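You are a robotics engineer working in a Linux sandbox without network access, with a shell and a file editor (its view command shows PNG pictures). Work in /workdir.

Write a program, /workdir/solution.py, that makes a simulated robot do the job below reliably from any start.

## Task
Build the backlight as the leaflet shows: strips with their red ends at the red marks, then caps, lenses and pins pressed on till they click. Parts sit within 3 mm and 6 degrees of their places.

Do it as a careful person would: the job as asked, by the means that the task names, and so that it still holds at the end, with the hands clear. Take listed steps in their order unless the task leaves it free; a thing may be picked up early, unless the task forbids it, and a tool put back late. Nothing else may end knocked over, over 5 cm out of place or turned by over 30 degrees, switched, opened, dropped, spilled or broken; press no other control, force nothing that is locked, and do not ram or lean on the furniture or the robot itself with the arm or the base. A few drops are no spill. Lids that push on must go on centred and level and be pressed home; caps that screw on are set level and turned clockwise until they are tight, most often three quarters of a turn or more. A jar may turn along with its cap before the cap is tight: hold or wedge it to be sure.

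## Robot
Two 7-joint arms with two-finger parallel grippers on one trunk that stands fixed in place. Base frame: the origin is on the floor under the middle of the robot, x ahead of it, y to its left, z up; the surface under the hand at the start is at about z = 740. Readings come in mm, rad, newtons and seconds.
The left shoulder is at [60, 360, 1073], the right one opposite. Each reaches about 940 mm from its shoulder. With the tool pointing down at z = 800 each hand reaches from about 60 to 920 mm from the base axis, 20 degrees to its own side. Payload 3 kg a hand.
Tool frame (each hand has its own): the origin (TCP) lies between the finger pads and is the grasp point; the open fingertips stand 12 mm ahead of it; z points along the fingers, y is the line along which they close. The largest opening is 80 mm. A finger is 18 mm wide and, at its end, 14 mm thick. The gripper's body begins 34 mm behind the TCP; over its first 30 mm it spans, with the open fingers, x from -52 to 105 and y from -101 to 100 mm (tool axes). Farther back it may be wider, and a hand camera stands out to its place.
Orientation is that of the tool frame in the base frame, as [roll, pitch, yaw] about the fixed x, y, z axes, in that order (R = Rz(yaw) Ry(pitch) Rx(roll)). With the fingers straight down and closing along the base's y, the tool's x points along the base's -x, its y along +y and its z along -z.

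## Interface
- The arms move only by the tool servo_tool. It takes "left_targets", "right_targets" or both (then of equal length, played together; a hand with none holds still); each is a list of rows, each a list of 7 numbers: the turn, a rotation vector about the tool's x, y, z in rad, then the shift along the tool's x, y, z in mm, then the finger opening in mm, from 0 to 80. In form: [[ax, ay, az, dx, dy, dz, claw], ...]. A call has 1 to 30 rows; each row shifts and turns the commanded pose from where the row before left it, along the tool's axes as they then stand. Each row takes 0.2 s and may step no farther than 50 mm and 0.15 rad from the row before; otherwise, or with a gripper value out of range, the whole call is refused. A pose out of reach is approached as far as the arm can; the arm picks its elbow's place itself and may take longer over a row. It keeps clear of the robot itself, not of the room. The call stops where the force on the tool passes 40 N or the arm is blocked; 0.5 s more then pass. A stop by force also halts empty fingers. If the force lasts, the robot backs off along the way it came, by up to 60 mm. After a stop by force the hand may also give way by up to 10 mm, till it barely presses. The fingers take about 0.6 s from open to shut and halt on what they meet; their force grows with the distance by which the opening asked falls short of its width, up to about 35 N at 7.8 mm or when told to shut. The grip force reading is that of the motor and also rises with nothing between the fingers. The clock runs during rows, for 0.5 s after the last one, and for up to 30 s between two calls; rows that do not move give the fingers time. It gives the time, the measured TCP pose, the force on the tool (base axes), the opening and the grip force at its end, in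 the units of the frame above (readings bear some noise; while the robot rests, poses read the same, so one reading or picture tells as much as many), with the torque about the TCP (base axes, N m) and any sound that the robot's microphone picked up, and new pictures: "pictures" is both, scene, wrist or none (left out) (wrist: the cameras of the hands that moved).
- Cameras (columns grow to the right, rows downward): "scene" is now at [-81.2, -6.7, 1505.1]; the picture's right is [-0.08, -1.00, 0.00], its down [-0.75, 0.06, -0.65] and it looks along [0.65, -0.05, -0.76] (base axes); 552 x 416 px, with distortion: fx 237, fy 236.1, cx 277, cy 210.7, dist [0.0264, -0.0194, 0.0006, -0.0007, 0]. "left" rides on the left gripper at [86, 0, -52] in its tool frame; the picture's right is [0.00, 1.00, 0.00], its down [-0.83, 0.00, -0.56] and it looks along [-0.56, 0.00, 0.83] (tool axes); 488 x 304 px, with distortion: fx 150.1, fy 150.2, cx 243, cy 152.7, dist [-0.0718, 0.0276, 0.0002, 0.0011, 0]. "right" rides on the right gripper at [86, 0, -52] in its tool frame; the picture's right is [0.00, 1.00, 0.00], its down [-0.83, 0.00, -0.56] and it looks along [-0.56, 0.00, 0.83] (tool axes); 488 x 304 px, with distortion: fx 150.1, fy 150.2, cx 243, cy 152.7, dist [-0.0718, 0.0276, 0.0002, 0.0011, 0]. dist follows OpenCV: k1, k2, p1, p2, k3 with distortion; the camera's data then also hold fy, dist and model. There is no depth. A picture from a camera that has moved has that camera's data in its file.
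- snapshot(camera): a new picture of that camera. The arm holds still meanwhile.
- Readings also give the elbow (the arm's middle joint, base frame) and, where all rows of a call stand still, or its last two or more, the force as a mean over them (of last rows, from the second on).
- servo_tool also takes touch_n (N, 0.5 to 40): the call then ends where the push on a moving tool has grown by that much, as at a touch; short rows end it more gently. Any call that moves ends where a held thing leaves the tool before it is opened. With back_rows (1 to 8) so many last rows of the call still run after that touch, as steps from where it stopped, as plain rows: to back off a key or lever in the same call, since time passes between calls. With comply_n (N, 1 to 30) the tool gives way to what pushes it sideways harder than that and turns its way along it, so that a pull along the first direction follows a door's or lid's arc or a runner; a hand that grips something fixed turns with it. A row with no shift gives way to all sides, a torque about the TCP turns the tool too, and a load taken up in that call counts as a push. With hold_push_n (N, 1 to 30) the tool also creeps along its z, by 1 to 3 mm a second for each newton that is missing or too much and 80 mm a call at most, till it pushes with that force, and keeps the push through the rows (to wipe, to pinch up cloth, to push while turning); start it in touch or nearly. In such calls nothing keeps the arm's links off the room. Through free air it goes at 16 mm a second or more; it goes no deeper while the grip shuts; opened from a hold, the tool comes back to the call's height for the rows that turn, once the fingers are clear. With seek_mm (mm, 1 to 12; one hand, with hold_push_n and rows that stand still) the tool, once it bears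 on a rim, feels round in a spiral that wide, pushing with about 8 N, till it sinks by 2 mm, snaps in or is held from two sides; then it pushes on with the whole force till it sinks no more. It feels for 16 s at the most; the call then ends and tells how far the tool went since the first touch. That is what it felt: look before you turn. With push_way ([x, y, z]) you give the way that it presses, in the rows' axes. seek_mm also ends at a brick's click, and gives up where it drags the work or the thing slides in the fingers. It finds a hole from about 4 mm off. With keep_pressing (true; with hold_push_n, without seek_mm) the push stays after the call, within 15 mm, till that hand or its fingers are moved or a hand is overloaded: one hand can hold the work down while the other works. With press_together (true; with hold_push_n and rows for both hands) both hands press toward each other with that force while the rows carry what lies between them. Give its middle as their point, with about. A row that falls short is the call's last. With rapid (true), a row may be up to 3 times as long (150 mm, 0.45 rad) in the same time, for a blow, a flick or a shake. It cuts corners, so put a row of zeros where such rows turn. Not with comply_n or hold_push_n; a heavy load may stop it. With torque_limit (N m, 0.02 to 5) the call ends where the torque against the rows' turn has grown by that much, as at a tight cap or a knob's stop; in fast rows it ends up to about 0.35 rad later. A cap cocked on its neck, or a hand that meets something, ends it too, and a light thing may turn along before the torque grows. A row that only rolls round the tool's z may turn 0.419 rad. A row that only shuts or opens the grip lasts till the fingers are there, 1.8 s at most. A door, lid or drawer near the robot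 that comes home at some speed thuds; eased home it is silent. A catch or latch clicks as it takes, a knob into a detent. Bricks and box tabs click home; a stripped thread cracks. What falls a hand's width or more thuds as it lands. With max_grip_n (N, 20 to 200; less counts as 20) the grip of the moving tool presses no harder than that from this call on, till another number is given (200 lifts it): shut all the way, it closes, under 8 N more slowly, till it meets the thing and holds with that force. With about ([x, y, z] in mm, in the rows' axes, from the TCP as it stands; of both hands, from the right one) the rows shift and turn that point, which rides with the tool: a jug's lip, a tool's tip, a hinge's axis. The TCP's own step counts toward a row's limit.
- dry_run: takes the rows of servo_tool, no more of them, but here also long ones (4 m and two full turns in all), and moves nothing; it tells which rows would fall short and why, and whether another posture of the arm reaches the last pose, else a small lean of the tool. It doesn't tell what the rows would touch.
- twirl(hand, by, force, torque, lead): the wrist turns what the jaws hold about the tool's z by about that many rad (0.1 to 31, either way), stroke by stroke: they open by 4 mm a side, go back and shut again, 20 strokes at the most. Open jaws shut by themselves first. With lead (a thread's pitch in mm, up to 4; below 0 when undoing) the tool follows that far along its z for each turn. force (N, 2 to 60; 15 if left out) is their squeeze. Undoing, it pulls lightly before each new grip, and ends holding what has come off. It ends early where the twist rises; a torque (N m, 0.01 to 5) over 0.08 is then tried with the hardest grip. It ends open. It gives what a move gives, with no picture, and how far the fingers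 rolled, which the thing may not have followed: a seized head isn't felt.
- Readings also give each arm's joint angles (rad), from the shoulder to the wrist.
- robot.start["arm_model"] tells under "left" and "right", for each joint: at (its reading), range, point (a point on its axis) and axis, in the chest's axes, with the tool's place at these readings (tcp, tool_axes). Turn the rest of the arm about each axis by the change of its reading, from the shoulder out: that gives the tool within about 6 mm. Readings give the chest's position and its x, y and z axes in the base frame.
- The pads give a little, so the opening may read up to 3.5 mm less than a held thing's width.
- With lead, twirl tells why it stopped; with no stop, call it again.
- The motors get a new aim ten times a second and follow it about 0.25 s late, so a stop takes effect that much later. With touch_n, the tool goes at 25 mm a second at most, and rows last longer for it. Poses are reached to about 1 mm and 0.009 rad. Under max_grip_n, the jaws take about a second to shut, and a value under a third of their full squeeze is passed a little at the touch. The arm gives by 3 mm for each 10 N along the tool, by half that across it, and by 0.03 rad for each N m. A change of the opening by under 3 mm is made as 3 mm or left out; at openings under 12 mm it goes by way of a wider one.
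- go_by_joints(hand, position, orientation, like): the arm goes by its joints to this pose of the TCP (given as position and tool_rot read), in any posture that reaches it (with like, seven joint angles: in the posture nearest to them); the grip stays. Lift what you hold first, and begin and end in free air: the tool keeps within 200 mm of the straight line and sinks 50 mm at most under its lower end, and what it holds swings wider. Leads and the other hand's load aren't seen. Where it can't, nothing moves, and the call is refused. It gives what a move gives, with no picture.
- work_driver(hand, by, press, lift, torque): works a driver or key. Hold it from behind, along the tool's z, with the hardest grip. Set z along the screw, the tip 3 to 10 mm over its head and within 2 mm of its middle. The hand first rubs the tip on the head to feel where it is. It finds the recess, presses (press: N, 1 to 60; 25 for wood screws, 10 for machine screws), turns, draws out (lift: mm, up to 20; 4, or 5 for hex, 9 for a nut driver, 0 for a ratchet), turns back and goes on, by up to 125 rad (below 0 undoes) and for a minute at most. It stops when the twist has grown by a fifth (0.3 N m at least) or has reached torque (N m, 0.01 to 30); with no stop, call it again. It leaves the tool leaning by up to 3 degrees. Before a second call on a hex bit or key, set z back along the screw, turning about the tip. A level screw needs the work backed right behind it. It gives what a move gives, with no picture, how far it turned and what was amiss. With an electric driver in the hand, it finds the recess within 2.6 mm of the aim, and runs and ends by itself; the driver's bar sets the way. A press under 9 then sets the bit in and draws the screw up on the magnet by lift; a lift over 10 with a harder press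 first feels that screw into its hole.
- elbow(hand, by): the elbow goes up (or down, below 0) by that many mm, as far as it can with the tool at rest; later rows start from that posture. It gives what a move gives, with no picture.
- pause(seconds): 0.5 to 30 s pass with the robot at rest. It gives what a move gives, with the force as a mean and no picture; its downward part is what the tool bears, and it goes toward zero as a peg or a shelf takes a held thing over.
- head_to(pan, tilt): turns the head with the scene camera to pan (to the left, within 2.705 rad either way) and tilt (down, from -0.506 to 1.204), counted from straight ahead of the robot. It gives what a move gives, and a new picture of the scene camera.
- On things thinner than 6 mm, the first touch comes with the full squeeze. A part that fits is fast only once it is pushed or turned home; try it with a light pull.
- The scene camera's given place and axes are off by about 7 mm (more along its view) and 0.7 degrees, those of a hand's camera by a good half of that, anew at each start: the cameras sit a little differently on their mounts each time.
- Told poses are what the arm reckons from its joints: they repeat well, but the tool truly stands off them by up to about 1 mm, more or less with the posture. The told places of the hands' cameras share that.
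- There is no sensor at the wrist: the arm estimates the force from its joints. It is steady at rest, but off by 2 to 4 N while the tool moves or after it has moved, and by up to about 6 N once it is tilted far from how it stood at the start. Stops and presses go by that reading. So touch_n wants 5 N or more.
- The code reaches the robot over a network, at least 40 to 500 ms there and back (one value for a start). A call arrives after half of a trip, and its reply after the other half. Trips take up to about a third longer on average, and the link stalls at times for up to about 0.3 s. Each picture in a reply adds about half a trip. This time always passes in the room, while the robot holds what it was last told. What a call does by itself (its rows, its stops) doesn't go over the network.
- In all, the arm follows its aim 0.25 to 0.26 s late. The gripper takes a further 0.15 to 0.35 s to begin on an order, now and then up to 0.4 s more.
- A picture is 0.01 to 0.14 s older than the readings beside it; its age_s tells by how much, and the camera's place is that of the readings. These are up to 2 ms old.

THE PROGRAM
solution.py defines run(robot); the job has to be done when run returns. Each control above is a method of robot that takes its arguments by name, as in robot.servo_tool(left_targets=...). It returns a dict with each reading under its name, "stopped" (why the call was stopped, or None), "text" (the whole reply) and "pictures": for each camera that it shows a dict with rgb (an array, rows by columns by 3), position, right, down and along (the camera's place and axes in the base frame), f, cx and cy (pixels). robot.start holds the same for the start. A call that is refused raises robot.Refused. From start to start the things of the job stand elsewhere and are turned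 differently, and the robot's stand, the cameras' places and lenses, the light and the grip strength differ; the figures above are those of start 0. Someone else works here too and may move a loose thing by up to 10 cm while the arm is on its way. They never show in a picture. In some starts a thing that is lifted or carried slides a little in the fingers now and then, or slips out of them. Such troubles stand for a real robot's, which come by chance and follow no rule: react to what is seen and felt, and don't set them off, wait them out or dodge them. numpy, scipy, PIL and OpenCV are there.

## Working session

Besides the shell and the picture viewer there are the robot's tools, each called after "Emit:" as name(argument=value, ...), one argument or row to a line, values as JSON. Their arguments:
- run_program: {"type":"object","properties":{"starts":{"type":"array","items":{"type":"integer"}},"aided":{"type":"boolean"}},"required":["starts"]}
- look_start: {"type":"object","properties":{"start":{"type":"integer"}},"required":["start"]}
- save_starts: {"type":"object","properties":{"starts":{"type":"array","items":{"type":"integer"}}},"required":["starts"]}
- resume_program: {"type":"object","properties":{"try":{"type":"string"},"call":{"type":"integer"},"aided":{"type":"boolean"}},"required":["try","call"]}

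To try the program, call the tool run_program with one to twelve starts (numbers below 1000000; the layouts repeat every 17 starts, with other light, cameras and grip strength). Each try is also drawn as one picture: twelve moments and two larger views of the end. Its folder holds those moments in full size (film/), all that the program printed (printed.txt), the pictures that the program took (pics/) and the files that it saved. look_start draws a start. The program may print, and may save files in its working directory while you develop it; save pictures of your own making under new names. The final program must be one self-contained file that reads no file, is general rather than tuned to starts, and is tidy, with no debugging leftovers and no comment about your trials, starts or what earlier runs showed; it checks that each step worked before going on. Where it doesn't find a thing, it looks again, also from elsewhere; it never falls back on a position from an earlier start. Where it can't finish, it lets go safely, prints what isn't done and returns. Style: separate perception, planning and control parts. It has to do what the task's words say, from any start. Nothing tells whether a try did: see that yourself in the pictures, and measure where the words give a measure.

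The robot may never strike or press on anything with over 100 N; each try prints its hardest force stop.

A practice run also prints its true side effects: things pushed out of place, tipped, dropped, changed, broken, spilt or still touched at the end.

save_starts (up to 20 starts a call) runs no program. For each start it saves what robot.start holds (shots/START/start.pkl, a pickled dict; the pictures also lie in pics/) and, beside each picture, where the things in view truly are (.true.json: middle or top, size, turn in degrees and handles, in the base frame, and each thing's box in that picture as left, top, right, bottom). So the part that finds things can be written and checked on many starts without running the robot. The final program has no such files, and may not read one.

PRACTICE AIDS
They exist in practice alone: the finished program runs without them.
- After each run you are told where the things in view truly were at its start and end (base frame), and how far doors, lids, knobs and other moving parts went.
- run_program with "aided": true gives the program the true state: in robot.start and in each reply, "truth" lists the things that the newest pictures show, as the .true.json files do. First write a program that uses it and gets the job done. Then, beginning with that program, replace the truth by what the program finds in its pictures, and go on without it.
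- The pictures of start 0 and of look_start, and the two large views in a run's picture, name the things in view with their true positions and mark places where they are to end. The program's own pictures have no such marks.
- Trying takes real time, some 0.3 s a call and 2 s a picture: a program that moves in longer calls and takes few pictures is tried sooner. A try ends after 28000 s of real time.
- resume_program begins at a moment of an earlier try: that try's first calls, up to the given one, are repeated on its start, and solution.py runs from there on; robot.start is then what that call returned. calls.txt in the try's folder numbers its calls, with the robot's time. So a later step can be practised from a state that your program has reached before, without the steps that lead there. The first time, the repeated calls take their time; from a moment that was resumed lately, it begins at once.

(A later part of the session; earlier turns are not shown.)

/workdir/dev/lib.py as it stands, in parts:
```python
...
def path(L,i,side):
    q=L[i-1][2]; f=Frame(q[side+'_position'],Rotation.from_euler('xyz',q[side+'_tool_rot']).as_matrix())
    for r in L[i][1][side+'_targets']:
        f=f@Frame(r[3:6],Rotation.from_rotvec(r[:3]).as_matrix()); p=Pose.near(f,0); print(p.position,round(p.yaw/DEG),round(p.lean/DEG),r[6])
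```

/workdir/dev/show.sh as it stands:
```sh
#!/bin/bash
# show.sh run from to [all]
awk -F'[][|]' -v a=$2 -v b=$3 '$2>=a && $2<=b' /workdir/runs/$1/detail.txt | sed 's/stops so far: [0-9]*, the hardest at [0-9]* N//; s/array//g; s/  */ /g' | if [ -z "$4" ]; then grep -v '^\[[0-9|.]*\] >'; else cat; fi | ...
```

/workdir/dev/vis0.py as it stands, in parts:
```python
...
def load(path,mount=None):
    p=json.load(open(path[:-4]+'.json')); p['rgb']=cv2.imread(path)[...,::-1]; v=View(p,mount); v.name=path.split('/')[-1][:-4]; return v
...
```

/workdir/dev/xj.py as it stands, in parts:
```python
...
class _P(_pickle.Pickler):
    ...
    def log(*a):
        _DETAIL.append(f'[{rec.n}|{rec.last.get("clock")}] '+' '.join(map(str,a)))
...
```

```bash
cd /workdir; cat src/a_geometry.py; cat dev/harness.py dev/xj.py
```

```text
"""Builds the backlight: three strips, six caps, nine lenses and two pins.

The file has five parts: geometry and the parts' drawings, perception,
planning, control, and the job itself.  Lengths are in mm, angles in rad.
"""
import contextlib
import copy
import functools
import itertools
from dataclasses import dataclass, field, replace

import cv2
import numpy as np
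from numpy.lib.stride_tricks import sliding_window_view
from scipy.ndimage import gaussian_filter1d
from scipy.spatial.transform import Rotation

# =============================================================================
# Geometry
# =============================================================================

UP = np.array([0.0, 0.0, 1.0])
DEG = np.pi / 180


def vec(*values):
    return np.array(values, float)


def unit(vector):
    return vector / (np.linalg.norm(vector, axis=-1, keepdims=True) + 1e-12)


def wrap(angle):
    return (angle + np.pi) % (2 * np.pi) - np.pi


def heading(yaw):
    return vec(np.cos(yaw), np.sin(yaw), 0)


def bearing(vector):
    return float(np.arctan2(vector[1], vector[0]))


def apart(a, b):
    """Distance between two points as seen from above."""
    return float(np.hypot(a[0] - b[0], a[1] - b[1]))


def rotation(*vector):
    return cv2.Rodrigues(vec(*vector))[0]


class Frame:
    """A rigid placement; calling it maps local points to the outer frame."""

    def __init__(self, origin=(0, 0, 0), axes=np.eye(3)):
        self.origin = np.array(origin, float)
        self.axes = np.array(axes, float)

    @classmethod
    def level(cls, origin, yaw):
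        return cls(origin, rotation(0, 0, yaw))

    @classmethod
    def nudge(cls, values):
        """Three shifts followed by a rotation vector."""
        return cls(values[:3], rotation(*values[3:6]))

    def __call__(self, points):
        return np.asarray(points, float) @ self.axes.T + self.origin

    def __matmul__(self, other):
        return Frame(self(other.origin), self.axes @ other.axes)

    def inverse(self):
        return Frame(-self.axes.T @ self.origin, self.axes.T)

    @property
    def yaw(self):
        return bearing(self.axes[:, 0])

    @property
    def axis(self):
        return self.axes[:, 2]


@dataclass(frozen=True)
class Pose:
    """A tool pose with a level closing line.

    yaw is the way the hand camera faces and is not wrapped, so that it also
    tells how far the wrist is wound.  With lean above 0 the fingers point
    ahead and the camera sinks.
    """
    position: np.ndarray
    yaw: float
    lean: float = 0.0

    @property
    def frame(self):
        axes = rotation(0, 0, self.yaw) @ rotation(0, np.pi - self.lean, 0)
        return Frame(self.position, axes)

    @classmethod
    def placing(cls, tool_point, target, yaw, lean=0.0):
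        """The pose that brings a point of the tool to the target."""
        return cls(target - cls(np.zeros(3), yaw, lean).frame(tool_point), yaw, lean)

    @classmethod
    def near(cls, frame, yaw):
        """The pose nearest to a tool frame, wound about as far as yaw."""
        yaw += wrap(bearing(frame.axes[:, 1]) - np.pi / 2 - yaw)
        return cls(frame.origin, yaw, np.arctan2(frame.axis @ heading(yaw), -frame.axis[2]))

    def moved(self, shift):
        return replace(self, position=self.position + shift)

    def raised(self, height):
        return self.moved(height * UP)

    def steps_to(self, goal, longest, widest):
        """Even steps along the straight way to the goal."""
        shift, turn, tip = goal.position - self.position, goal.yaw - self.yaw, goal.lean - self.lean
        count = int(np.ceil(max(np.linalg.norm(shift) / longest, np.hypot(turn, tip) / widest, 1)))
        return [Pose(self.position + share * shift, self.yaw + share * turn, self.lean + share * tip)
                for share in np.arange(1, count + 1) / count]


def ring(radius, height, count=32):
    angles = np.arange(count) * 2 * np.pi / count
    return np.stack([radius * np.cos(angles), radius * np.sin(angles), np.full(count, float(height))], -1)


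def grid(xs, ys, z=0.0):
    """Points in rows of equal y."""
    return np.stack([*np.meshgrid(xs, ys), np.full((len(ys), len(xs)), float(z))], -1)


def block(xs, ys, top, bottom=0.0):
    """The corners of a box."""
    return np.array(list(itertools.product(xs, ys, (bottom, top))), float)


def slab(half, top, bottom=0.0):
    return block((-half[0], half[0]), (-half[1], half[1]), top, bottom)


def post(radius, top, bottom, x, y):
    return np.vstack([ring(radius, top, 12), ring(radius, bottom, 12)]) + (x, y, 0)


# =============================================================================
# Drawings of the things
# =============================================================================

NOMINAL_TABLE = 740.0

# The chassis: origin under its middle, x away from the red marks.
CHASSIS_HALF = (171.8, 103.7)
WALL_HEIGHT = 19.3
WALL_THICKNESS = 3.0
FLOOR_HEIGHT = 3.5
RIB_ROWS = (-60.0, 0.0, 60.0)
RIB_HALF_WIDTH = 6.5
RIB_HEIGHT = 10.3
STUD_HEIGHT = 21.0
MARK_SPAN = (-165.2, -152.0)
MARK_HALF_WIDTH = 10.75
MARK_HEIGHT = 5.5
SOCKETS = ((-40.0, 30.0), (40.0, -30.0))
SOCKET_RADIUS = 7.75
SOCKET_BORE = 2.7
SOCKET_HEIGHT = 11.0
LAID_STRIP_HEIGHT = 13.0

# A strip: origin in the middle of its upper face, x away from the red end.
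STRIP_HALF = (150.0, 10.0)
STRIP_THICKNESS = 2.0
STRIP_HOLES = (-118.0, 135.0)
HOLE_RADIUS = 2.3
DIODES = (-80.0, 0.0, 80.0)
DIODE_RADIUS = 2.5
DIODE_HEIGHT = 3.0
PLUG_SPAN = (-148.0, -136.0)
PLUG_HALF_WIDTH = 7.0
PLUG_HEIGHT = 6.7
PLUG = vec(sum(PLUG_SPAN) / 2, 0, PLUG_HEIGHT)

# What the parts are supplied on: origin under the middle, x along the longer side.
TRAY_HEIGHT = 12.0
HOLDER_HALF = (90.0, 62.5)
HOLDER_HOLES = ((-69.0, -25.0, TRAY_HEIGHT), (-69.0, 25.0, TRAY_HEIGHT))
HOLDER_BORE = 3.0
BOARD_HALF = (65.0, 35.0)
RACK_HALF = (100.0, 67.5)
RACK_PLATE = 5.0
RACK_HEIGHT = 18.0
RACK_BAR = (84.0, 96.0)

# The leaflet: origin in the middle of its lower edge, x toward its back.
LEAFLET_HALF_WIDTH = 210.0
LEAFLET_HEIGHT = 265.0
LEAFLET_RAKE = 110.0
LEAFLET_DEPTH = 195.0

# Each thing as convex pieces.
CHASSIS_DETAILS = (
    [post(HOLE_RADIUS, STUD_HEIGHT, RIB_HEIGHT, x, y) for x in STRIP_HOLES for y in RIB_ROWS]
    + [post(SOCKET_RADIUS, SOCKET_HEIGHT, FLOOR_HEIGHT, x, y) for x, y in SOCKETS]
    + [block(MARK_SPAN, (y - MARK_HALF_WIDTH, y + MARK_HALF_WIDTH), MARK_HEIGHT, FLOOR_HEIGHT) for y in RIB_ROWS])
CHASSIS_PIECES = (
    [slab(CHASSIS_HALF, FLOOR_HEIGHT)]
    + [block((x * CHASSIS_HALF[0], x * (CHASSIS_HALF[0] - WALL_THICKNESS)), (-CHASSIS_HALF[1], CHASSIS_HALF[1]),
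             WALL_HEIGHT + 1) for x in (-1, 1)]
    + [block((-CHASSIS_HALF[0], CHASSIS_HALF[0]), (y * CHASSIS_HALF[1], y * (CHASSIS_HALF[1] - WALL_THICKNESS)),
             WALL_HEIGHT + 1) for y in (-1, 1)]
    + [slab((STRIP_HALF[0], RIB_HALF_WIDTH), LAID_STRIP_HEIGHT - STRIP_THICKNESS) + (0, y, 0) for y in RIB_ROWS]
    + CHASSIS_DETAILS)
PLUG_PIECE = block(PLUG_SPAN, (-PLUG_HALF_WIDTH, PLUG_HALF_WIDTH), PLUG_HEIGHT)
DIODE_PIECE = post(DIODE_RADIUS + 1, DIODE_HEIGHT, 0, 0, 0)
STRIP_PIECES = ([PLUG_PIECE] + [DIODE_PIECE + (x, 0, 0) for x in DIODES]
                + [block((x, x + 30), (-STRIP_HALF[1], STRIP_HALF[1]), 0, -STRIP_THICKNESS)
                   for x in np.arange(-STRIP_HALF[0], STRIP_HALF[0], 30)])
PIECES = {
    "chassis": CHASSIS_PIECES,
    "holder": [slab(HOLDER_HALF, TRAY_HEIGHT)],
    "board": [slab(BOARD_HALF, TRAY_HEIGHT)],
    "rack": [slab(RACK_HALF, RACK_PLATE)] + [block(x * vec(*RACK_BAR), (-RACK_HALF[1], RACK_HALF[1]), RACK_HEIGHT)
                                             for x in (-1, 1)],
    "leaflet": [block((share * LEAFLET_RAKE - 4, LEAFLET_DEPTH), (-LEAFLET_HALF_WIDTH - 4, LEAFLET_HALF_WIDTH + 4),
                      (share + 0.05) * LEAFLET_HEIGHT) for share in np.arange(0, 1, 0.05)],
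}


@dataclass(frozen=True)
class Kind:
    """A small part, round about its z, with the origin in the middle of its drum.

    profile runs from the middle of the underside round to the middle of the
    top; each corner has its radius, its height and how light the face before it is.
    """
    name: str
    radius: float
    half_height: float
    profile: tuple
    colour: tuple
    brightness: tuple
    side_light: float

    @property
    def pieces(self):
        corners = [ring(radius, height, 12) for radius, height, _ in self.profile]
        return [np.vstack(pair) for pair in zip(corners, corners[1:])]

    @property
    def drum(self):
        """The part's widest stretch, short of its rounded edges."""
        return np.vstack([ring(self.radius, side * (self.half_height - 1)) for side in (-1, 1)])

    def hoops(self):
        """Points round the part at each corner of its profile and at short steps in between."""
        corners = np.array(self.profile)[:, :2]
        return np.vstack([ring(*step, 72) for a, b in zip(corners, corners[1:])
                          for step in np.linspace(a, b, 2 + int(abs(b - a)[1] / 3))])


CAP = Kind("cap", 6.0, 5.5,
           ((0, 2.5, 0), (2.6, 2.5, 0.1), (2.6, -5.5, 0.25), (6, -5.5, 1), (6, 4.7, 1), (5.3, 5.5, 1), (0, 5.5, 1)),
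           (0.24, 0.45, 1.0), (80, 230), 0.42)
LENS = Kind("lens", 9.0, 4.1,
            ((0, -1, 0), (4.3, -1, 0.62), (4.3, -4.1, 0.9), (8.9, -4.1, 1), (8.9, 2.5, 1), (7.7, 4.1, 1),
             (2.3, 4.1, 1), (0, 4.1, 0.64)),
            (0.92, 0.975, 1.0), (130, 270), 0.34)
PIN = Kind("pin", 6.5, 4.0,
           ((0, -10.5, 0), (1.5, -10.5, 1), (2.5, -9.3, 1), (2.5, -4, 0.85), (6.5, -4, 1), (6.5, 4, 1), (3.5, 4, 1),
            (1, 16.7, 1), (0, 16.7, 1)),
           (1.0, 0.99, 0.88), (130, 270), 0.5)
DIODE_IN_LENS = vec(0, 0, DIODE_HEIGHT - LENS.half_height)
PEG_TIP = vec(0, 0, -10.5)
SPIKE_TIP = vec(0, 0, 16.7)


@dataclass(eq=False)
class Part:
    """A part whose axis has fallen from upright by tilt, toward yaw; quality is how well its picture was explained."""
    kind: Kind
    centre: np.ndarray
    yaw: float = 0.0
    tilt: float = 0.0
    quality: float = 1.0

    @classmethod
    def at(cls, kind, frame):
        return cls(kind, frame.origin, bearing(frame.axis), float(np.arccos(np.clip(frame.axis[2], -1, 1))))

    @property
    def frame(self):
        return Frame(self.centre, rotation(0, 0, self.yaw) @ rotation(0, self.tilt, 0))

    @property
    def upright(self):
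        return self.tilt < 12 * DEG

    @property
    def inverted(self):
        return self.tilt > 168 * DEG

    @property
    def clearance(self):
        """How far the centre lies above the lowest edge of the drum."""
        return self.kind.radius * np.sin(self.tilt) + self.kind.half_height * abs(np.cos(self.tilt))


# The gripper, in the tool frame.
CAMERA = vec(86, 0, -52)
CAMERA_TILT = 34 * DEG
CAMERA_PROFILE = ((32, -62), (68, -62), (88, -49), (105, -63), (105, -90))
FINGER_TIP = 12.0
FINGER_HALF_WIDTH = 9.0
FINGER_THICKNESS = 14.0


def finger_boxes(opening):
    """Lower and upper corners of the boxes that hold both fingers."""
    gap = opening / 2
    one = [((-FINGER_HALF_WIDTH, gap, -7), (FINGER_HALF_WIDTH, gap + FINGER_THICKNESS, FINGER_TIP)),
           ((-10, gap + 3, -16), (10, gap + 20, -4)),
           ((-11, gap + 5, -40), (11, gap + 27, -14))]
    other = [((a[0], -b[1], a[2]), (b[0], -a[1], b[2])) for a, b in one]
    return np.array(one + other, float)


PALM_BOX = np.array([(-32, -102, -100), (32, 102, -35)], float)


# ---- development harness (not part of the final program) ----
import pickle as _pickle, traceback as _tb, time as _time, os as _os
np.set_printoptions(precision=2, suppress=True, linewidth=170)
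import sys as _sys, types as _types
def _expose():
    m=_types.ModuleType('solmod'); _sys.modules['solmod']=m
    for k,v in list(globals().items()):
        if isinstance(v,type) and v.__module__ in (__name__,'solmod') or isinstance(v,_types.FunctionType) and v.__module__==__name__:
            v.__module__='solmod'; setattr(m,k,v)
class Recorder:
    def __init__(s, robot, verbose=True):
        s._r=robot; s.start={'arm_model':_pickle.load(open('/workdir/shots/0/start.pkl','rb'))['arm_model'],**robot.start}; s.Refused=robot.Refused; s.log=[]; s.n=0; s.verbose=verbose; s.truth=robot.start.get('truth'); s.t0=_time.time(); s.last=robot.start
        s._keep('start',{},robot.start)
    def _keep(s,name,k,r):
        q={a:b for a,b in r.items() if a!='pictures'}
        q['pictures']={c:{**p,'rgb':cv2.imencode('.png',np.asarray(p['rgb']))[1].tobytes()} for c,p in (r.get('pictures') or {}).items()}
        s.log.append((name,k,q))
    def __getattr__(s,name):
        f=getattr(s._r,name)
        def call(**k):
            r=f(**k); s.n+=1; s._keep(name,k,r)
            if r.get('truth'): s.truth=r['truth']
            if 'clock' in r: s.last=r
            extra=[l for l in r['text'].split('\n') if l and not l.startswith(('left_','right_','chest','head','clock','picture','stops so far','left joints allow','right joints allow'))]
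            if s.verbose or [l for l in extra if 'changed by as much' not in l and l!='heard: snap']:
                hs=[h for h in ('left','right') if h+'_targets' in k or k.get('hand')==h]
                o={a:b for a,b in k.items() if not a.endswith('_targets')}
                (s.__dict__.get('say') or print)(f'      >',name if name!='servo_tool' else '',*[f"{h[0].upper()}{len(k.get(h+'_targets',[]))} {r[h+'_position']} F{r[h+'_contact_force']} op{r[h+'_opening']}/{r[h+'_grasp_force']}" for h in hs if h+'_position' in r],o or '',' | '.join(extra).replace('the force on the tool changed by as much as was asked; the commanded pose now lies on the row\'s line, as far along as the tool got','TOUCH'))
            return r
        return call
    def save(s):
        _pickle.dump(s.log,open('log.pkl','wb'))
        print('wall',round(_time.time()-s.t0),'calls',s.n)
def run(robot):
    _expose(); rec=Recorder(robot)
    try: experiment(rec)
    except Exception: print(_tb.format_exc())
    finally: rec.save()
_DETAIL=[]; _STATES={}; CAP_CLOCK=2400
_LAY={0:(563,-34),1:(501,-53),2:(694,-14),3:(607,89),4:(641,-55),5:(614,-8),6:(570,-6),7:(532,-157),8:(620,20),9:(608,-80),10:(654,39),11:(636,-151),12:(583,1),13:(619,-9),14:(694,-2),15:(612,7),16:(713,-3)}
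class _Stop(BaseException): pass
def _f(p): return f'({p.position[0]:.0f},{p.position[1]:.0f},{p.position[2]:.1f} y{p.yaw/DEG:.0f} l{p.lean/DEG:.0f})'
def _p(p): return 'gone' if p is None else f'{p.kind.name}{p.centre.round(1)} t{p.tilt/DEG:.0f} y{wrap(p.yaw)/DEG:.0f} q{p.quality:.2f}'
def _wrap(cls,name,after=None,before=None):
    f=getattr(cls,name)
    def g(self,*a,**k):
        if before: before(self,*a,**k)
        r=f(self,*a,**k)
        if after: after(self,r,*a,**k)
        return r
    setattr(cls,name,g)
def _layout(rec):
    c=[t for t in rec.start.get('truth') or [] if 'chassis' in t['name']]
    return min(_LAY,key=lambda s:apart(_LAY[s],c[0]['centre'])) if c else None
class _P(_pickle.Pickler):
    def persistent_id(s,o): return 'robot' if isinstance(o,Recorder) else o.name if isinstance(o,Kind) else None
def _dump(job):
    import io
    b=io.BytesIO(); keep=[a.reading for a in job.arms.values()]
    for a in job.arms.values(): a.reading={k:v for k,v in a.reading.items() if k not in('pictures','truth')}
    _P(b).dump(job)
    for a,r in zip(job.arms.values(),keep): a.reading=r
    return b.getvalue()
def _load(data,rec):
    import io
    class U(_pickle.Unpickler):
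        def persistent_load(s,i): return rec if i=='robot' else {'cap':CAP,'lens':LENS,'pin':PIN}[i]
    return U(io.BytesIO(data)).load()
def instrument(rec,job):
    import builtins
    def log(*a):
        _DETAIL.append(f'[{rec.n}|{rec.last.get("clock")}] '+' '.join(map(str,a)))
    rec.say=log
    globals()['TROUBLES']=(Setback,)
    def loud(*a): builtins.print(f'[{rec.n}|{rec.last.get("clock"):.0f}]',*[str(x).replace('Trying again: ','')[:110] if 'Traceback' not in str(x) else x for x in a]); log('!!',*a)
    globals()['print']=loud
    def near(p):
        T=[t for t in rec.truth or [] if t['name'].split()[-1] in ('cap','lens','pin')]
        if not T or p is None: return ''
        t=min(T,key=lambda t:np.linalg.norm(t['centre']-p.centre)); return f"T {t['name'].split()[-1]} d{(t['centre']-p.centre).round(1)} t{t['tilt']} y{t['yaw']}"
    def surveyed(s,r,views):
        log('SURVEY',round(s.table,1),{n[:3]:(*f.origin[:2].round().astype(int).tolist(),round(f.yaw/DEG)) for n,f in s.furniture.items()},'strips',len(s.strips),{k.name:len(s.loose(k)) for k in (CAP,LENS,PIN)},*[_p(p) for p in s.parts if s.over_chassis(p.centre) or p.quality<0.7])
    def check(s,*a,**k):
        if rec.last.get('clock',0)>rec.cap: raise _Stop()
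    rec.cap=rec.last.get('clock',0)+CAP_CLOCK
    _wrap(Job,'advance',before=lambda s,k: (_STATES.__setitem__(rec.n,_dump(s)),log('ADVANCE',k and k.name),check(s)))
    _wrap(Job,'take_stock',before=check)
    _wrap(Scene,'survey',surveyed)
    _wrap(Scene,'track_chassis',lambda s,r,*v: log('  chassis',r and (r.origin.round(1),round(r.yaw/DEG,2))))
    _wrap(Scene,'shows_filled',lambda s,r,v,seat: r or log('  filled?',seat,r))
    _wrap(Job,'inspect',lambda s,r,arm,part: log('INSPECT',arm.side,_p(r[0]),near(r[0] or part)))
    _wrap(Job,'examine',lambda s,r,views,part: log('  examine',len(views),_p(r),'q',rec.q,near(r)))
    _wrap(Scene,'identify',lambda s,r,*a: setattr(rec,'q',[round(float(x.part.quality),2) for x in r]))
    sih=strip_in_hand
    def sih2(view,hold):
        r=sih(view,hold); log('  in hand',r and ((hold.inverse()@r).origin.round(1),(Rotation.from_matrix((hold.inverse()@r).axes).as_rotvec()/DEG).round(1))); return r
    globals()['strip_in_hand']=sih2
    def lowered(s,r,goal,beyond=0,**k):
        log('  lower',s.side,_f(goal),'over',round(r,1),'xy',(s.tool.origin-goal.position)[:2].round(1),'yaw',round((Pose.near(s.tool,goal.yaw).yaw-goal.yaw)/DEG,2),'F',s.force,'touch' if s.reading['stopped'] else '','CLICK'*s.clicked); s.goal=goal
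    _wrap(Arm,'lower',lowered)
    _wrap(Arm,'take',lambda s,r,part,tr: log('  grip',s.opening,(s.load.hold if part else s.load.hold.inverse()).origin.round(1),'seating' if tr.seating else f'put lean {tr.put_lean/DEG:.0f}'))
    st=lambda s: f'F{s.force} over {s.height_over(s.goal):.1f} xy {(s.tool.origin-s.goal.position)[:2].round(1)}'
    mv=Arm.move
    def move(s,*a,**k):
        r=mv(s,*a,**k)
        if getattr(s,'trace',None) is not None: s.trace.append(f"{s.force[2]:.0f}/{np.hypot(*s.force[:2]):.0f}@{s.height_over(s.goal):.1f}"+'!'*s.clicked+'#'*bool(r))
        return r
    Arm.move=move
    def pressed(s,r,f,floor):
        if s.trace: log('  PRESS',f,*s.trace,'xy',(s.tool.origin-s.goal.position)[:2].round(1),'op',s.opening)
        s.trace=None
    _wrap(Arm,'press',pressed,lambda s,*a: setattr(s,'trace',[]))
    _wrap(Arm,'drag',lambda s,r,a,b: log('  DRAG',_f(a),_f(b)))
    _wrap(Job,'lift_out',lambda s,r,arm,ch: log('  LIFTED OUT',bool(ch)))
    _wrap(Job,'press_home',lambda s,r,p: r and log('PRESSED HOME'))
    _wrap(Job,'press_from_above',before=lambda s,*a: log('  FROM ABOVE'))
    _wrap(Job,'seat_part',lambda s,r,arm: log('SEATED',sum(x.filled for x in s.scene.seats)))
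    _wrap(Job,'set_down',lambda s,r,arm: log('SET DOWN'))
    _wrap(Job,'lay_strip',lambda s,r,arm: log('LAID'))
def _resumed(rec):
    """the state saved at the moment that a resumed try begins with"""
    import glob
    if rec.start.get('clock',0)<1: return None
    run,call=open('/workdir/dev/resume.txt').read().split()
    job=_load(_pickle.load(open(glob.glob(f'/workdir/runs/{run}/states.pkl')[0],'rb'))[int(call)],rec); rec.n=int(call)
    for a in job.arms.values(): a.reading=rec.start
    return job
def scenario(rec,job): job.build()
def experiment(rec):
    rec.verbose=False
    job=_resumed(rec) or Job(rec); instrument(rec,job)
    try:
        try: scenario(rec,job)
        finally: job.wind_up()
    except _Stop: print('clock cap')
    except Exception: _DETAIL.append(_tb.format_exc()); print('Traceback',_tb.format_exc()[-260:])
    open('detail.txt','w').write('\n'.join(_DETAIL)+'\n'); _pickle.dump(_STATES,open('states.pkl','wb'))
```

```bash
cd /workdir; W=200 dev/show.sh 022_83 58 72 all; echo; W=200 dev/show.sh 022_81 75 90 all; echo;  W=200 dev/show.sh 022_80 322 336 all
```

```text
awk: fatal: cannot open file `/workdir/runs/022_83/detail.txt' for reading: No such file or directory
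awk: fatal: cannot open file `/workdir/runs/022_81/detail.txt' for reading: No such file or directory
awk: fatal: cannot open file `/workdir/runs/022_80/detail.txt' for reading: No such file or directory
```

```bash
cd /workdir; cat src/b1_view.py | head -170; cat dev/lensstat.py
```

```text
# =============================================================================
# Perception: pictures and outline fitting
# =============================================================================

# Colour mixes in which the inside of an outline is brighter than its outside.
BRIGHT = vec(1, 1, 1) / 3
DARK = -BRIGHT
PALE = vec(1, 0, 0)
RED = vec(1, -0.5, -0.5)
BLUE = vec(-0.5, -0.5, 1)
YELLOW = vec(0.5, 0.5, -1)
NOT_GREEN = vec(2, -1.8, 0)
# Stands for an outline whose inside may differ from its outside in any way.
ANY = np.zeros(3)

TABLE_COLOUR = vec(70, 105, 97)


def colour_test(reds, blues, greens=(0, 999)):
    """A test for colours whose red and blue, as shares of green, and whose green lie in those ranges."""
    def test(rgb):
        red, green, blue = np.moveaxis(rgb + 2, -1, 0)
        return ((reds[0] * green < red) & (red < reds[1] * green) & (blues[0] * green < blue)
                & (blue < blues[1] * green) & (greens[0] < green) & (green < greens[1]))
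    return test


is_table = colour_test((0.5, 0.79), (0.8, 1.06), (35, 170))
is_neutral = colour_test((0.82, 1.12), (0.8, 1.15), (62, 999))
is_pale = colour_test((0.82, 1.12), (0.78, 1.15), (125, 999))
is_beige = colour_test((0.95, 1.15), (0.72, 0.94), (50, 999))
is_black = colour_test((0.8, 1.3), (0.9, 1.4), (0, 66))
is_wood = colour_test((1.08, 1.7), (0.35, 0.86))
is_blue = colour_test((0, 1.0), (1.35, 99), (20, 999))
is_red = colour_test((1.9, 99), (0.6, 2.0), (15, 999))


@dataclass
class Optics:
    """What has been learnt about one camera: its mount error and colour cast."""
    mount: Frame = field(default_factory=Frame)
    gain: np.ndarray = field(default_factory=lambda: np.ones(3))
    calibrated: bool = False

    @property
    def doubt(self):
        """How far off the gripper may seem to be."""
        return 1.0 if self.calibrated else 5.0


class View:
    """One picture of a hand camera, with the tool's pose and the points of its load at that moment."""

    def __init__(self, picture, optics, tool, opening, load=()):
        self.rgb = np.asarray(picture["rgb"], np.float32)
        self.optics, self.tool = optics, tool
        self.gripper_boxes = [*finger_boxes(opening), PALM_BOX]
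        self.load_boxes = [(load.min(0), load.max(0))] if len(load) else []
        left, _, right = np.linalg.svd(
            np.array([picture["right"], picture["down"], picture["along"]], float).T)
        self.told = Frame(picture["position"], left @ right)
        self.focal = vec(picture["f"], picture.get("fy", picture["f"]))
        self.centre = vec(picture["cx"], picture["cy"])
        self.distortion = np.asarray(picture.get("dist", np.zeros(5)), float)
        self.backdrop = None

    @property
    def camera(self):
        return self.told @ self.optics.mount

    @property
    def of_load(self):
        """The same view for looking at the load instead of past it."""
        view = copy.copy(self)
        view.load_boxes = []
        return view

    def project(self, points):
        local = self.camera.inverse()(points)
        depth = np.maximum(local[..., 2], 1.0)
        x, y = local[..., 0] / depth, local[..., 1] / depth
        k1, k2, p1, p2, k3 = self.distortion
        r2 = x * x + y * y
        bulge = 1 + r2 * (k1 + r2 * (k2 + r2 * k3))
        bent = np.stack([x * bulge + 2 * p1 * x * y + p2 * (r2 + 2 * x * x),
                         y * bulge + p1 * (r2 + 2 * y * y) + 2 * p2 * x * y], -1)
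        return np.clip(bent * self.focal + self.centre, -1e4, 1e4)

    def sees(self, points, border=3):
        """Which points lie in the picture and are not behind the gripper or its load."""
        pixels = self.project(points)
        size = vec(*self.rgb.shape[1::-1])
        seen = ((pixels > border) & (pixels < size - 1 - border)).all(-1)
        to_tool = self.tool.inverse()
        eye = to_tool(self.camera.origin)
        step = 1 / (to_tool(np.asarray(points, float)[seen]) - eye + 1e-9)
        free = np.ones(len(step), bool)
        for low, high in self.gripper_boxes + self.load_boxes:
            a = (low - self.optics.doubt - eye) * step
            b = (high + self.optics.doubt - eye) * step
            enter, leave = np.minimum(a, b).max(-1), np.maximum(a, b).min(-1)
            free &= (enter > leave) | (enter > 1) | (leave < 0)
        seen[seen] = free
        return seen

    def shows(self, part):
        return self.sees(part.centre + ring(12, 0, 6)).all() and unit(self.camera.origin - part.centre)[2] > 0.5

    def overlooks(self, part, ground):
        """Whether the line of sight to a part is steep enough and passes over all that stands before it."""
        ray = unit(self.camera.origin - part.centre)
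        return ray[2] > 0.3 and ground.clears(part.centre + np.arange(8, 60, 2)[:, None] * ray, 0, 1.5)

    @property
    def rays(self):
        """The direction of every pixel."""
        height, width, _ = self.rgb.shape
        flat = (grid(range(width), range(height))[..., :2] - self.centre) / self.focal
        flat = cv2.undistortPoints(flat.reshape(-1, 1, 2), np.eye(3), self.distortion).reshape(height, width, 2)
        return unit(np.dstack([flat, np.ones((height, width))]) @ self.camera.axes.T)

    def at_height(self, rays, height):
        eye = self.camera.origin
        return eye + rays * (height - eye[2]) / np.minimum(rays[..., 2:], -0.01)

    def blobs(self, test, rays, allowed=True):
        """The mean ray and the number of pixels of each region that passes a colour test."""
        mask = test(self.rgb * self.optics.gain) & allowed & (rays[..., 2] < -0.45)
        count, labels = cv2.connectedComponents(mask.astype(np.uint8))
        sums = np.stack([np.bincount(labels[mask], rays[mask][:, k], count) for k in range(3)], -1)
        return list(zip(unit(sums), np.bincount(labels[mask], minlength=count)))[1:]

    def colours_at(self, pixels):
        pixels = pixels.astype(np.float32)
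        return self.optics.gain.astype(np.float32) * cv2.remap(
            self.rgb, pixels[..., 0], pixels[..., 1], cv2.INTER_LINEAR,
            borderMode=cv2.BORDER_REPLICATE)

    def colours(self, points):
        """The colours of those points that can be seen."""
        points = np.asarray(points, float).reshape(-1, 3)
        points = points[self.sees(points)]
        return self.colours_at(self.project(points)[None])[0] if len(points) else np.zeros((0, 3))

    def find_edges(self, points, outline, axes, reach):
        """Searches across an outline for the steepest fall in its colour mix.

        Returns which points are visible, at which an edge was found, the
        outward normals in the picture and the edge's offsets along them.
        """
        pixels = self.project(points)
        along = unit(self.project(points + 0.1 * outline.tangents @ axes.T) - pixels)
        normals = np.stack([-along[:, 1], along[:, 0]], -1)
        steps = np.arange(-reach - 2, reach + 2.01, 0.25)
        colours = self.colours_at(pixels[:, None] + steps[:, None] * normals[:, None])
        falls = -4 * gaussian_filter1d(colours, 2.2, axis=1, order=1)
        fall = np.where(outline.mixes.any(1)[:, None], np.einsum("nsc,nc->ns", falls, outline.mixes),
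                        np.hypot(falls @ BRIGHT * 0.7, falls @ YELLOW * 1.5))
        inner = fall[:, 8:-8]
        peaks = (inner >= fall[:, 7:-9]) & (inner >= fall[:, 9:-7])
        favour = 1 - 0.4 * (steps[8:-8] / reach) ** 2
        best = np.where(peaks, inner * favour, -1).argmax(1)
        index = np.arange(len(points))
        before, peak, after = (fall[index, best + k] for k in (7, 8, 9))
        offsets = steps[best + 8] + 0.125 * (before - after) / np.minimum(before - 2 * peak + after, -1e-6)
        visible = self.sees(points)
        return visible, visible & peaks[index, best] & (peak > 4.0), normals, offsets

import re,glob,numpy as np
rows=[]
for f in sorted(glob.glob('/workdir/runs/02[1-9]*/detail.txt')):
    L=open(f).read().split('\n'); kind=None; seating=False; cur=None
    for l in L:
        if 'ADVANCE' in l: kind=l.split()[-1]; seating=False; cur=None
        if ' grip ' in l: seating='seating' in l
        if kind=='lens' and seating:
            m=re.search(r'lower (\w+) \S+ y\S+ l(\S+)\) over (\S+)',l)
            if m and cur is None: cur=dict(run=f.split('/')[-2],call=l.split('|')[0][1:],over=float(m[3]),tr=[],click='CLICK' in l,done=False,lean=m[2]); rows.append(cur)
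            elif m: cur['done']=True
            if cur and 'PRESS' in l and not cur['done']:
                cur['tr']+=[(int(a),float(b),c) for a,b,c in re.findall(r'(-?\d+)/\d+@(-?[\d.]+)(!?)',l)]
            if cur and 'FROM ABOVE' in l: cur['above']=True
            if cur and 'did not click' in l: cur['fail']=True
print(len(rows))
import collections
h=collections.defaultdict(lambda:[0,0,0])
for r in rows:
    # height at which it stands under ~13 N
    t=[b for a,b,c in r['tr'] if a<=15 and not c]
    z=min(t+[r['over']]); r['z']=z
    k=round(np.floor(z/0.2+1e-6)*0.2,1); h[k][2 if r.get('fail') else 1 if r.get('above') else 0]+=1
for k in sorted(h): print(k,h[k])
for r in rows:
    if r['z']>1.25 or r.get('above'): print(r['run'],r['call'],r['over'],r['z'],'FAIL' if r.get('fail') else 'above' if r.get('above') else '',' '.join(f'{a}@{b}{c}' for a,b,c in r['tr'])[:130])
```

```bash
cd /workdir; ls runs | tail -15; cat dev/show.sh; python3 dev/lensstat.py
```

```text
020_start68
021_start70
021_start78
022_start71
022_start72
022_start74
022_start75
022_start76
022_start77
022_start80
022_start81
022_start82
022_start83
022_start84
022_start86
#!/bin/bash
# show.sh run from to [all]
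awk -F'[][|]' -v a=$2 -v b=$3 '$2>=a && $2<=b' /workdir/runs/$1/detail.txt | sed 's/stops so far: [0-9]*, the hardest at [0-9]* N//; s/array//g; s/  */ /g' | if [ -z "$4" ]; then grep -v '^\[[0-9|.]*\] >'; else cat; fi | cut -c1-${W:-170}
127
-0.6 [2, 0, 0]
-0.4 [1, 0, 0]
0.0 [2, 1, 0]
0.2 [10, 0, 0]
0.4 [14, 0, 0]
0.6 [17, 2, 0]
0.8 [26, 4, 0]
1.0 [19, 5, 1]
1.2 [7, 1, 0]
1.4 [6, 1, 0]
1.6 [3, 0, 1]
1.8 [0, 0, 1]
2.0 [1, 1, 0]
2.6 [1, 0, 0]
021_start70 272 1.9 1.7  4@1.8 9@1.7 11@1.7 15@1.7 19@1.6 22@-0.1!
021_start70 287 1.6 1.4  4@1.6 5@1.4 7@0.4!
021_start70 314 1.5 1.4  6@1.5 9@1.4 12@1.4 15@1.4 18@1.3 21@1.1 21@-0.4!
021_start78 217 1.8 1.5  3@1.7 7@1.6 10@1.6 13@1.5 16@1.5 20@1.4 22@1.4 24@0.4!
021_start78 270 1.5 1.4  4@1.4 9@1.6 13@1.6 17@1.5 21@1.5 26@1.4 29@0.2!
021_start78 306 1.0 0.9 above 4@0.9 9@0.9 13@0.9 17@0.8 20@0.7 24@0.7 29@0.6
022_start71 310 1.6 1.4  4@1.6 8@1.6 11@1.5 15@1.4 18@1.3 18@-0.3!
022_start71 372 1.9 1.7  4@1.8 8@1.7 9@0.7!
022_start71 400 0.9 0.7 above 5@0.8 10@0.7 13@0.7 18@0.7 22@0.6 26@0.6 30@0.6
022_start71 427 1.2 1.0 above 5@1.1 9@1.0 14@1.0 18@1.0 22@1.0 26@0.9 30@0.8
022_start71 504 0.8 0.6 above 5@0.7 10@0.7 14@0.6 18@0.5 22@0.4 25@0.1 28@-0.2
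022_start72 215 1.1 0.9 above 8@1.0 12@1.0 15@0.9 18@0.9 22@0.8 26@0.7 29@0.6
022_start72 277 1.2 1.0 above 5@1.1 8@1.0 13@1.0 16@1.0 21@1.0 24@0.9 28@0.6
022_start72 305 1.2 1.0 above 4@1.1 8@1.1 11@1.0 14@1.0 18@1.0 21@1.0 24@1.0 28@1.2
022_start72 362 1.5 1.3  4@1.5 8@1.4 10@1.4 13@1.3 16@1.3 20@1.3 21@1.2 22@0.1!
022_start74 232 2.3 2.0  5@2.2 9@2.2 11@2.0 15@2.0 18@1.9 19@1.0!
022_start75 210 0.3 0.1 above 5@0.2 9@0.2 11@0.1 16@0.1 18@0.1 22@0.0 26@-0.2 28@-0.5
022_start75 241 1.2 1.1 above 5@1.2 9@1.1 11@1.1 15@1.1 18@1.1 21@1.0 22@0.9 26@0.4 27@-0.2
022_start76 205 1.0 0.9 above 8@0.9 12@0.9 15@0.9 20@0.8 24@0.8 27@0.7
022_start77 184 1.8 1.8 FAIL 4@1.8 7@1.8 11@1.8 13@1.8 16@1.6 19@1.4 21@1.2 24@1.1 27@1.0
022_start77 288 1.2 1.0 above 4@1.1 7@1.0 12@1.0 16@0.9 19@0.9 24@0.9 27@0.7
022_start82 303 1.8 1.7  6@1.7 9@1.7 13@1.7 17@1.6 20@1.5 21@0.3!
022_start82 347 1.1 0.9 above 7@1.0 11@0.9 15@0.9 19@0.9 23@0.9 26@0.8 30@0.4
022_start82 377 1.8 1.5  6@1.6 10@1.5 14@1.5 17@1.4 20@1.4 21@0.0!
022_start82 394 1.3 1.2 above 7@1.3 12@1.2 16@1.2 19@1.2 23@1.1 27@0.8
022_start82 438 2.8 2.7  6@2.7 9@2.9 11@2.9 15@2.9
022_start84 216 2.4 2.0 above 4@2.3 6@2.3 9@2.3 12@2.1 15@2.0 18@1.9 20@1.9 24@1.8 24@1.2 26@0.4 29@0.4
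022_start84 251 1.6 1.5 above 5@1.6 8@1.6 12@1.5 15@1.5 18@1.5 22@1.5 27@1.4 30@1.4
022_start86 237 2.0 1.1 FAIL 8@1.9 11@1.9 13@1.1 16@0.7 18@0.4 21@0.4 25@0.3 28@-0.1
022_start86 299 1.7 1.7 FAIL 2@1.7 8@1.7 12@1.7 16@1.6 19@0.5 24@0.5 30@0.4
```

```bash
cd /workdir; W=200 dev/show.sh 022_start83 58 72 all; echo; W=200 dev/show.sh 022_start81 75 90 all; echo;  W=200 dev/show.sh 022_start80 322 336 all; grep -h examine runs/02[0-2]*/detail.txt | grep -E 'q \[[^]]*(0\.[0-3][0-9]?|0\.0)\]' | cut -c1-170
```

```text
[59|216.3] chassis (([613.6, 6.9, 740.4]), -91.16)
[59|216.3] LAID
[60|218.7] chassis (([613.8, 6.7, 739.8]), -91.16)
[60|218.7] ADVANCE cap
[61|222.5] INSPECT right cap[ 559.7 -368.4 745.8] t0 y0 q0.97 T cap d[ 0.3 0.4 -0.8] t0 y63.0
[62|226.0] examine 2 cap[ 559.6 -368.4 746.3] t90 y174 q0.94 q [0.94, 0.0] T cap d[-58.6 -31.6 -1.3] t0 y-80.0
[63|231.7] examine 3 cap[ 559.6 -368.4 746.3] t90 y172 q0.94 q [0.94, 0.0, 0.0] T cap d[-36.6 -85.6 -1.3] t0 y72.0
[64|235.1] lower right (560,-368,754.3 y174 l0) over 0.1 xy [-0.4 0.4] yaw -0.02 F [-0.1 -0.2 -0.1] 
[67|240.1] !! Trying again: the fingers did not find what was seen.

[75|220.7] SEATED 4
[75|220.7] ADVANCE cap
[78|227.4] INSPECT right cap[ 476.3 -414.4 745.8] t0 y0 q0.96 T cap d[ 0.7 -0.6 -0.8] t0 y-33.0
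[79|232.1] examine 2 cap[ 476.4 -414.5 745.6] t0 y0 q0.93 q [0.97, 0.89] T cap d[ 0.6 -0.5 -0.6] t0 y-33.0
[80|234.3] lower right (478,-415,755.4 y165 l10) over 0.5 xy [ 0.2 -0.1] yaw -0.26 F [-1. 0.6 0.4] CLICK
[83|238.2] !! Trying again: the fingers did not find what was seen.

[323|659.4] lower left (644,434,756.2 y-60 l-50) over -0.9 xy [0.8 0.7] yaw 0.02 F [ 0.2 -0.6 1.2] CLICK
[325|662.3] SET DOWN
[325|662.3] ADVANCE lens
[326|664.3] > elbow L0 [643.9, 434.7, 785.1] F[0.2, -0.4, 0.9] op30.1/0.1 {'hand': 'left', 'by': 300} left hand out of reach, approached as far as the arm can: row 1
[327|666.7] INSPECT left lens[640.5 442.5 745.2] t180 y0 q0.97 T lens d[-0.5 -0.5 -1.2] t180 y114.0
[328|670.7] examine 2 lens[640.5 442.5 745.2] t180 y0 q0.97 q [0.97] T lens d[-0.5 -0.5 -1.2] t180 y114.0
[329|673.0] lower left (638,446,756.8 y-60 l35) over 0.7 xy [0.1 0.1] yaw -0.25 F [-1.2 2.1 0. ] CLICK
[332|677.4] !! Trying again: the fingers did not find what was seen.
[335|681.5] > elbow L0 [638.4, 446.5, 832.2] F[0.1, 1.5, 0.6] op30.1/0.1 {'hand': 'left', 'by': 300} left hand out of reach, approached as far as the arm can: row 1
[114|273.9]   examine 2 cap[ 585.6 -403.   758. ] t0 y0 q0.97 q [0.97, 0.0] T cap d[-11.6  28.   -1. ] t0 y147.0
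[555|1171.9]   examine 2 lens[565.3 -36.  762.5] t90 y-20 q0.56 q [0.56, 0.0] T lens d[-22.3  59.   -5.5] t0 y-24.0
[62|226.0]   examine 2 cap[ 559.6 -368.4  746.3] t90 y174 q0.94 q [0.94, 0.0] T cap d[-58.6 -31.6  -1.3] t0 y-80.0
[63|231.7]   examine 3 cap[ 559.6 -368.4  746.3] t90 y172 q0.94 q [0.94, 0.0, 0.0] T cap d[-36.6 -85.6  -1.3] t0 y72.0
```

```bash
cd /workdir; grep -H examine runs/0*/detail.txt | grep -E 'q \[[^]]*, (0\.[0-2][0-9]?|0\.3[0-4]?|0\.0)\]' | sed 's/runs.//; s/.detail.txt//; s/  */ /g' | cut -c1-170 | tail -30; sed -n 1,60p dev/lib.py
```

```text
017_start39:[618|1539.8] examine 2 pin[643.9 148.8 750.2] t90 y166 q0.78 q [0.78, 0.0] T cap d[-19.9 -39.8 8.8] t0 y-164.0
017_start43:[201|571.4] examine 2 cap[633.5 -46.2 748.8] t90 y0 q0.97 q [0.97, 0.0] T cap d[-0.5 -0.8 1.2] t85 y-178.0
017_start43:[204|583.8] examine 4 cap[633.1 -46.5 749.1] t90 y98 q0.97 q [0.97, 0.0, 0.97, 0.0] T cap d[-0.1 -0.5 0.9] t85 y-178.0
017_start43:[431|1132.5] examine 2 lens[ 606.1 -168.3 746.9] t180 y0 q0.63 q [0.63, 0.0] T lens d[-0.1 -0.7 1.1] t180 y64.0
017_start43:[432|1138.1] examine 3 lens[ 606. -168.4 746.9] t180 y0 q0.62 q [0.62, 0.0, 0.0] T lens d[-0. -0.6 1.1] t180 y64.0
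017_start45:[277|622.9] examine 3 cap[513.5 -49.4 749.2] t180 y0 q0.91 q [0.96, 0.86, 0.0] T cap d[ 0.5 0.4 -0.2] t180 y-35.0
017_start45:[763|1870.2] examine 3 pin[ 507.3 -226.8 750.3] t90 y69 q0.64 q [0.63, 0.65, 0.0] T cap d[23.7 24.8 8.7] t0 y-56.0
017_start49:[155|405.6] examine 3 cap[ 638.7 -148.9 749.6] t0 y0 q0.90 q [0.97, 0.84, 0.0] T cap d[ 0.3 -0.1 -0.6] t0 y-174.0
017_start49:[391|923.5] examine 2 lens[633.1 52.2 748.1] t0 y0 q0.52 q [0.52, 0.0] T lens d[-0.1 -0.2 3.9] t139 y54.0
017_start49:[405|976.0] examine 3 lens[644.5 3. 748. ] t0 y0 q0.89 q [0.9, 0.87, 0.0] T lens d[-0.5 -0. -0. ] t0 y-104.0
017_start49:[592|1452.6] examine 2 pin[ 533.3 -122.4 750.5] t90 y96 q0.81 q [0.81, 0.0] T cap d[17.7 -4.6 8.5] t0 y-114.0
017_start49:[597|1471.5] examine 2 pin[ 533.6 -121.9 750.5] t90 y98 q0.80 q [0.8, 0.0] T cap d[17.4 -5.1 8.5] t0 y-114.0
020_start59:[114|273.9] examine 2 cap[ 585.6 -403. 758. ] t0 y0 q0.97 q [0.97, 0.0] T cap d[-11.6 28. -1. ] t0 y147.0
020_start68:[555|1171.9] examine 2 lens[565.3 -36. 762.5] t90 y-20 q0.56 q [0.56, 0.0] T lens d[-22.3 59. -5.5] t0 y-24.0
022_start83:[62|226.0] examine 2 cap[ 559.6 -368.4 746.3] t90 y174 q0.94 q [0.94, 0.0] T cap d[-58.6 -31.6 -1.3] t0 y-80.0
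022_start83:[63|231.7] examine 3 cap[ 559.6 -368.4 746.3] t90 y172 q0.94 q [0.94, 0.0, 0.0] T cap d[-36.6 -85.6 -1.3] t0 y72.0
import glob,pickle,json,sys,time
_src=''.join(open(f).read() for f in sorted(glob.glob('/workdir/src/*.py')))
open('/tmp/_all.py','w').write(_src)
sys.path.insert(0,'/tmp')
from _all import *
import _all; sys.modules['solmod']=_all
np.set_printoptions(precision=2, suppress=True, linewidth=170)
def mkview(r,h,optics): return View(r['pictures'][h],optics,Frame(r[h+'_position'],Rotation.from_euler('xyz',r[h+'_tool_rot']).as_matrix()),r[h+'_opening'])
def truth(s):
    things={}
    for c in ('scene','left','right'):
        for t in json.load(open(f'/workdir/shots/{s}/pics/000_{c}.true.json'))['things']: things[(t['name'],tuple(t['centre']))]=t
    return list(things.values())
def draw(view,items,k=3,crop=None):
    im=cv2.resize(view.rgb.clip(0,255).astype(np.uint8),None,fx=k,fy=k,interpolation=cv2.INTER_CUBIC)
    for j,(frame,of) in enumerate(items):
        o=of(frame.inverse()(view.camera.origin)); P=frame(o.points)
        if not len(P): continue
        vis,found,n,off=view.find_edges(P,o,frame.axes,2); px=view.project(P)
        for p,a,b,d in zip(px,vis,found,off):
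            if a: cv2.circle(im,tuple(((p+.5)*k*16).astype(int).tolist()),16,(0,255,0) if b and abs(d)<.7 else (255,0,255),-1,cv2.LINE_AA,4)
    if crop is not None:
        c=view.project(crop[0]); r=crop[1]
        im=cv2.getRectSubPix(im,(int(2*r*k),int(2*r*k)),tuple(((c+.5)*k).tolist()))
    return im
def sheet(ims,cols,path='/workdir/v/a.png'):
    H=max(i.shape[0] for i in ims);W=max(i.shape[1] for i in ims)
    ims=[cv2.copyMakeBorder(i,0,H-i.shape[0],0,W-i.shape[1],0) for i in ims]
    while len(ims)%cols: ims.append(ims[0]*0)
    cv2.imwrite(path,np.vstack([np.hstack(ims[i:i+cols]) for i in range(0,len(ims),cols)])[...,::-1])
def loadlog(run):
    L=pickle.load(open(glob.glob(f'/workdir/runs/{run}*/log.pkl')[0],'rb'))
    for n,k,q in L:
        for p in q['pictures'].values():
            if isinstance(p['rgb'],bytes): p['rgb']=cv2.imdecode(np.frombuffer(p['rgb'],np.uint8),1)
    return L

def views(L,optics):
    out={}; last=None
    for i,(n,k,q) in enumerate(L):
        if 'clock' in q: last=q
        for h in ('left','right'):
            if h in q['pictures']: out[i,h]=mkview({**last,'pictures':q['pictures']},h,optics[h])
    return out
from scipy.optimize import least_squares
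def dims(V,model,par,sig={},reaches=(3,2,1.5,1.5)):
    """model(p,view)->[(frame,outline)] with a point count that is stable under small changes"""
    names=list(par); x=np.array([par[n] for n in names],float); x0=x.copy(); S=np.array([sig.get(n,3.) for n in names])
    for reach in reaches:
        J=[];M=[];G=[]
        for v in V:
            items=model(dict(zip(names,x)),v); alts=[model(dict(zip(names,x+1e-4*e)),v) for e in np.eye(len(x))]
            for j,(f,o) in enumerate(items):
                if not len(o.points) or any(len(a[j][1].points)!=len(o.points) for a in alts): continue
                P=f(o.points); vis,found,n,off=v.find_edges(P,o,f.axes,reach); b=v.project(P)
                J.append(np.array([((v.project(a[j][0](a[j][1].points))-b)*n).sum(1)*1e4 for a in alts]).T[found]); M.append(off[found])
        J=np.vstack(J);M=np.concatenate(M); d=np.zeros(len(x))
        for sc in (1.5,.8,.4,.4):
            w=1/(1+((M-J@d)/sc)**2)/.25; H=(J.T*w)@J+np.diag(1/S**2); d=np.linalg.solve(H,(J.T*w)@M-(x-x0)/S**2)
        x=x+d
```

```bash
cd /workdir; cat > /tmp/q.py <<'E'
import sys; sys.path.insert(0,'/workdir/dev')
from lib import *
for run,calls in (('022_start81',range(79,86)),('022_start80',range(328,335))):
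    L=pickle.load(open(f'/workdir/runs/{run}/log.pkl','rb'))
    h='right' if '81' in run else 'left'
    for i in calls:
        n,k,q=L[i]
        T=[(t['name'][-4:],t['centre'],t['tilt']) for t in q.get('truth') or [] if np.linalg.norm(np.array(t['centre'])[:2]-q[h+'_position'][:2])<110 and t['name'].split()[-1] in('cap','lens')]
        print(i,q['clock'],q[h+'_position'],q[h+'_opening'],q[h+'_grasp_force'],q.get('heard'),q['stopped'],T if q['pictures'] else '')
E
python3 /tmp/q.py
```

```text
79 232.1 [478.3, -414.8, 777.7] 24.3 0.1 None None [(' cap', [507.0, -369.0, 745.0], 0), (' cap', [477.0, -415.0, 745.0], 0)]
80 234.3 [478.3, -415.0, 755.9] 24.3 0.0 None None 
81 235.5 [478.2, -415.0, 755.9] 0.0 32.1 None None 
82 236.7 [478.2, -415.0, 755.9] 24.0 0.0 None None 
83 238.2 [478.4, -415.0, 785.5] 24.0 0.1 None None 
84 240.0 [478.3, -414.7, 830.4] 24.0 0.0 None None 
85 240.8 [478.3, -414.7, 830.4] 24.0 0.1 None None 
328 670.7 [638.4, 445.9, 778.4] 30.1 0.0 None None [('lens', [640.0, 442.0, 744.0], 180)]
329 673.0 [638.4, 446.4, 757.5] 30.1 0.1 None None 
330 674.5 [638.4, 446.4, 757.5] 0.0 22.3 None None 
331 675.7 [638.4, 446.4, 757.5] 30.1 0.0 None None 
332 677.4 [638.2, 446.4, 786.7] 30.1 0.1 None None 
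333 679.2 [637.9, 446.8, 831.8] 30.1 0.0 None None 
334 680.0 [637.9, 446.7, 831.7] 30.1 0.0 None None 
```

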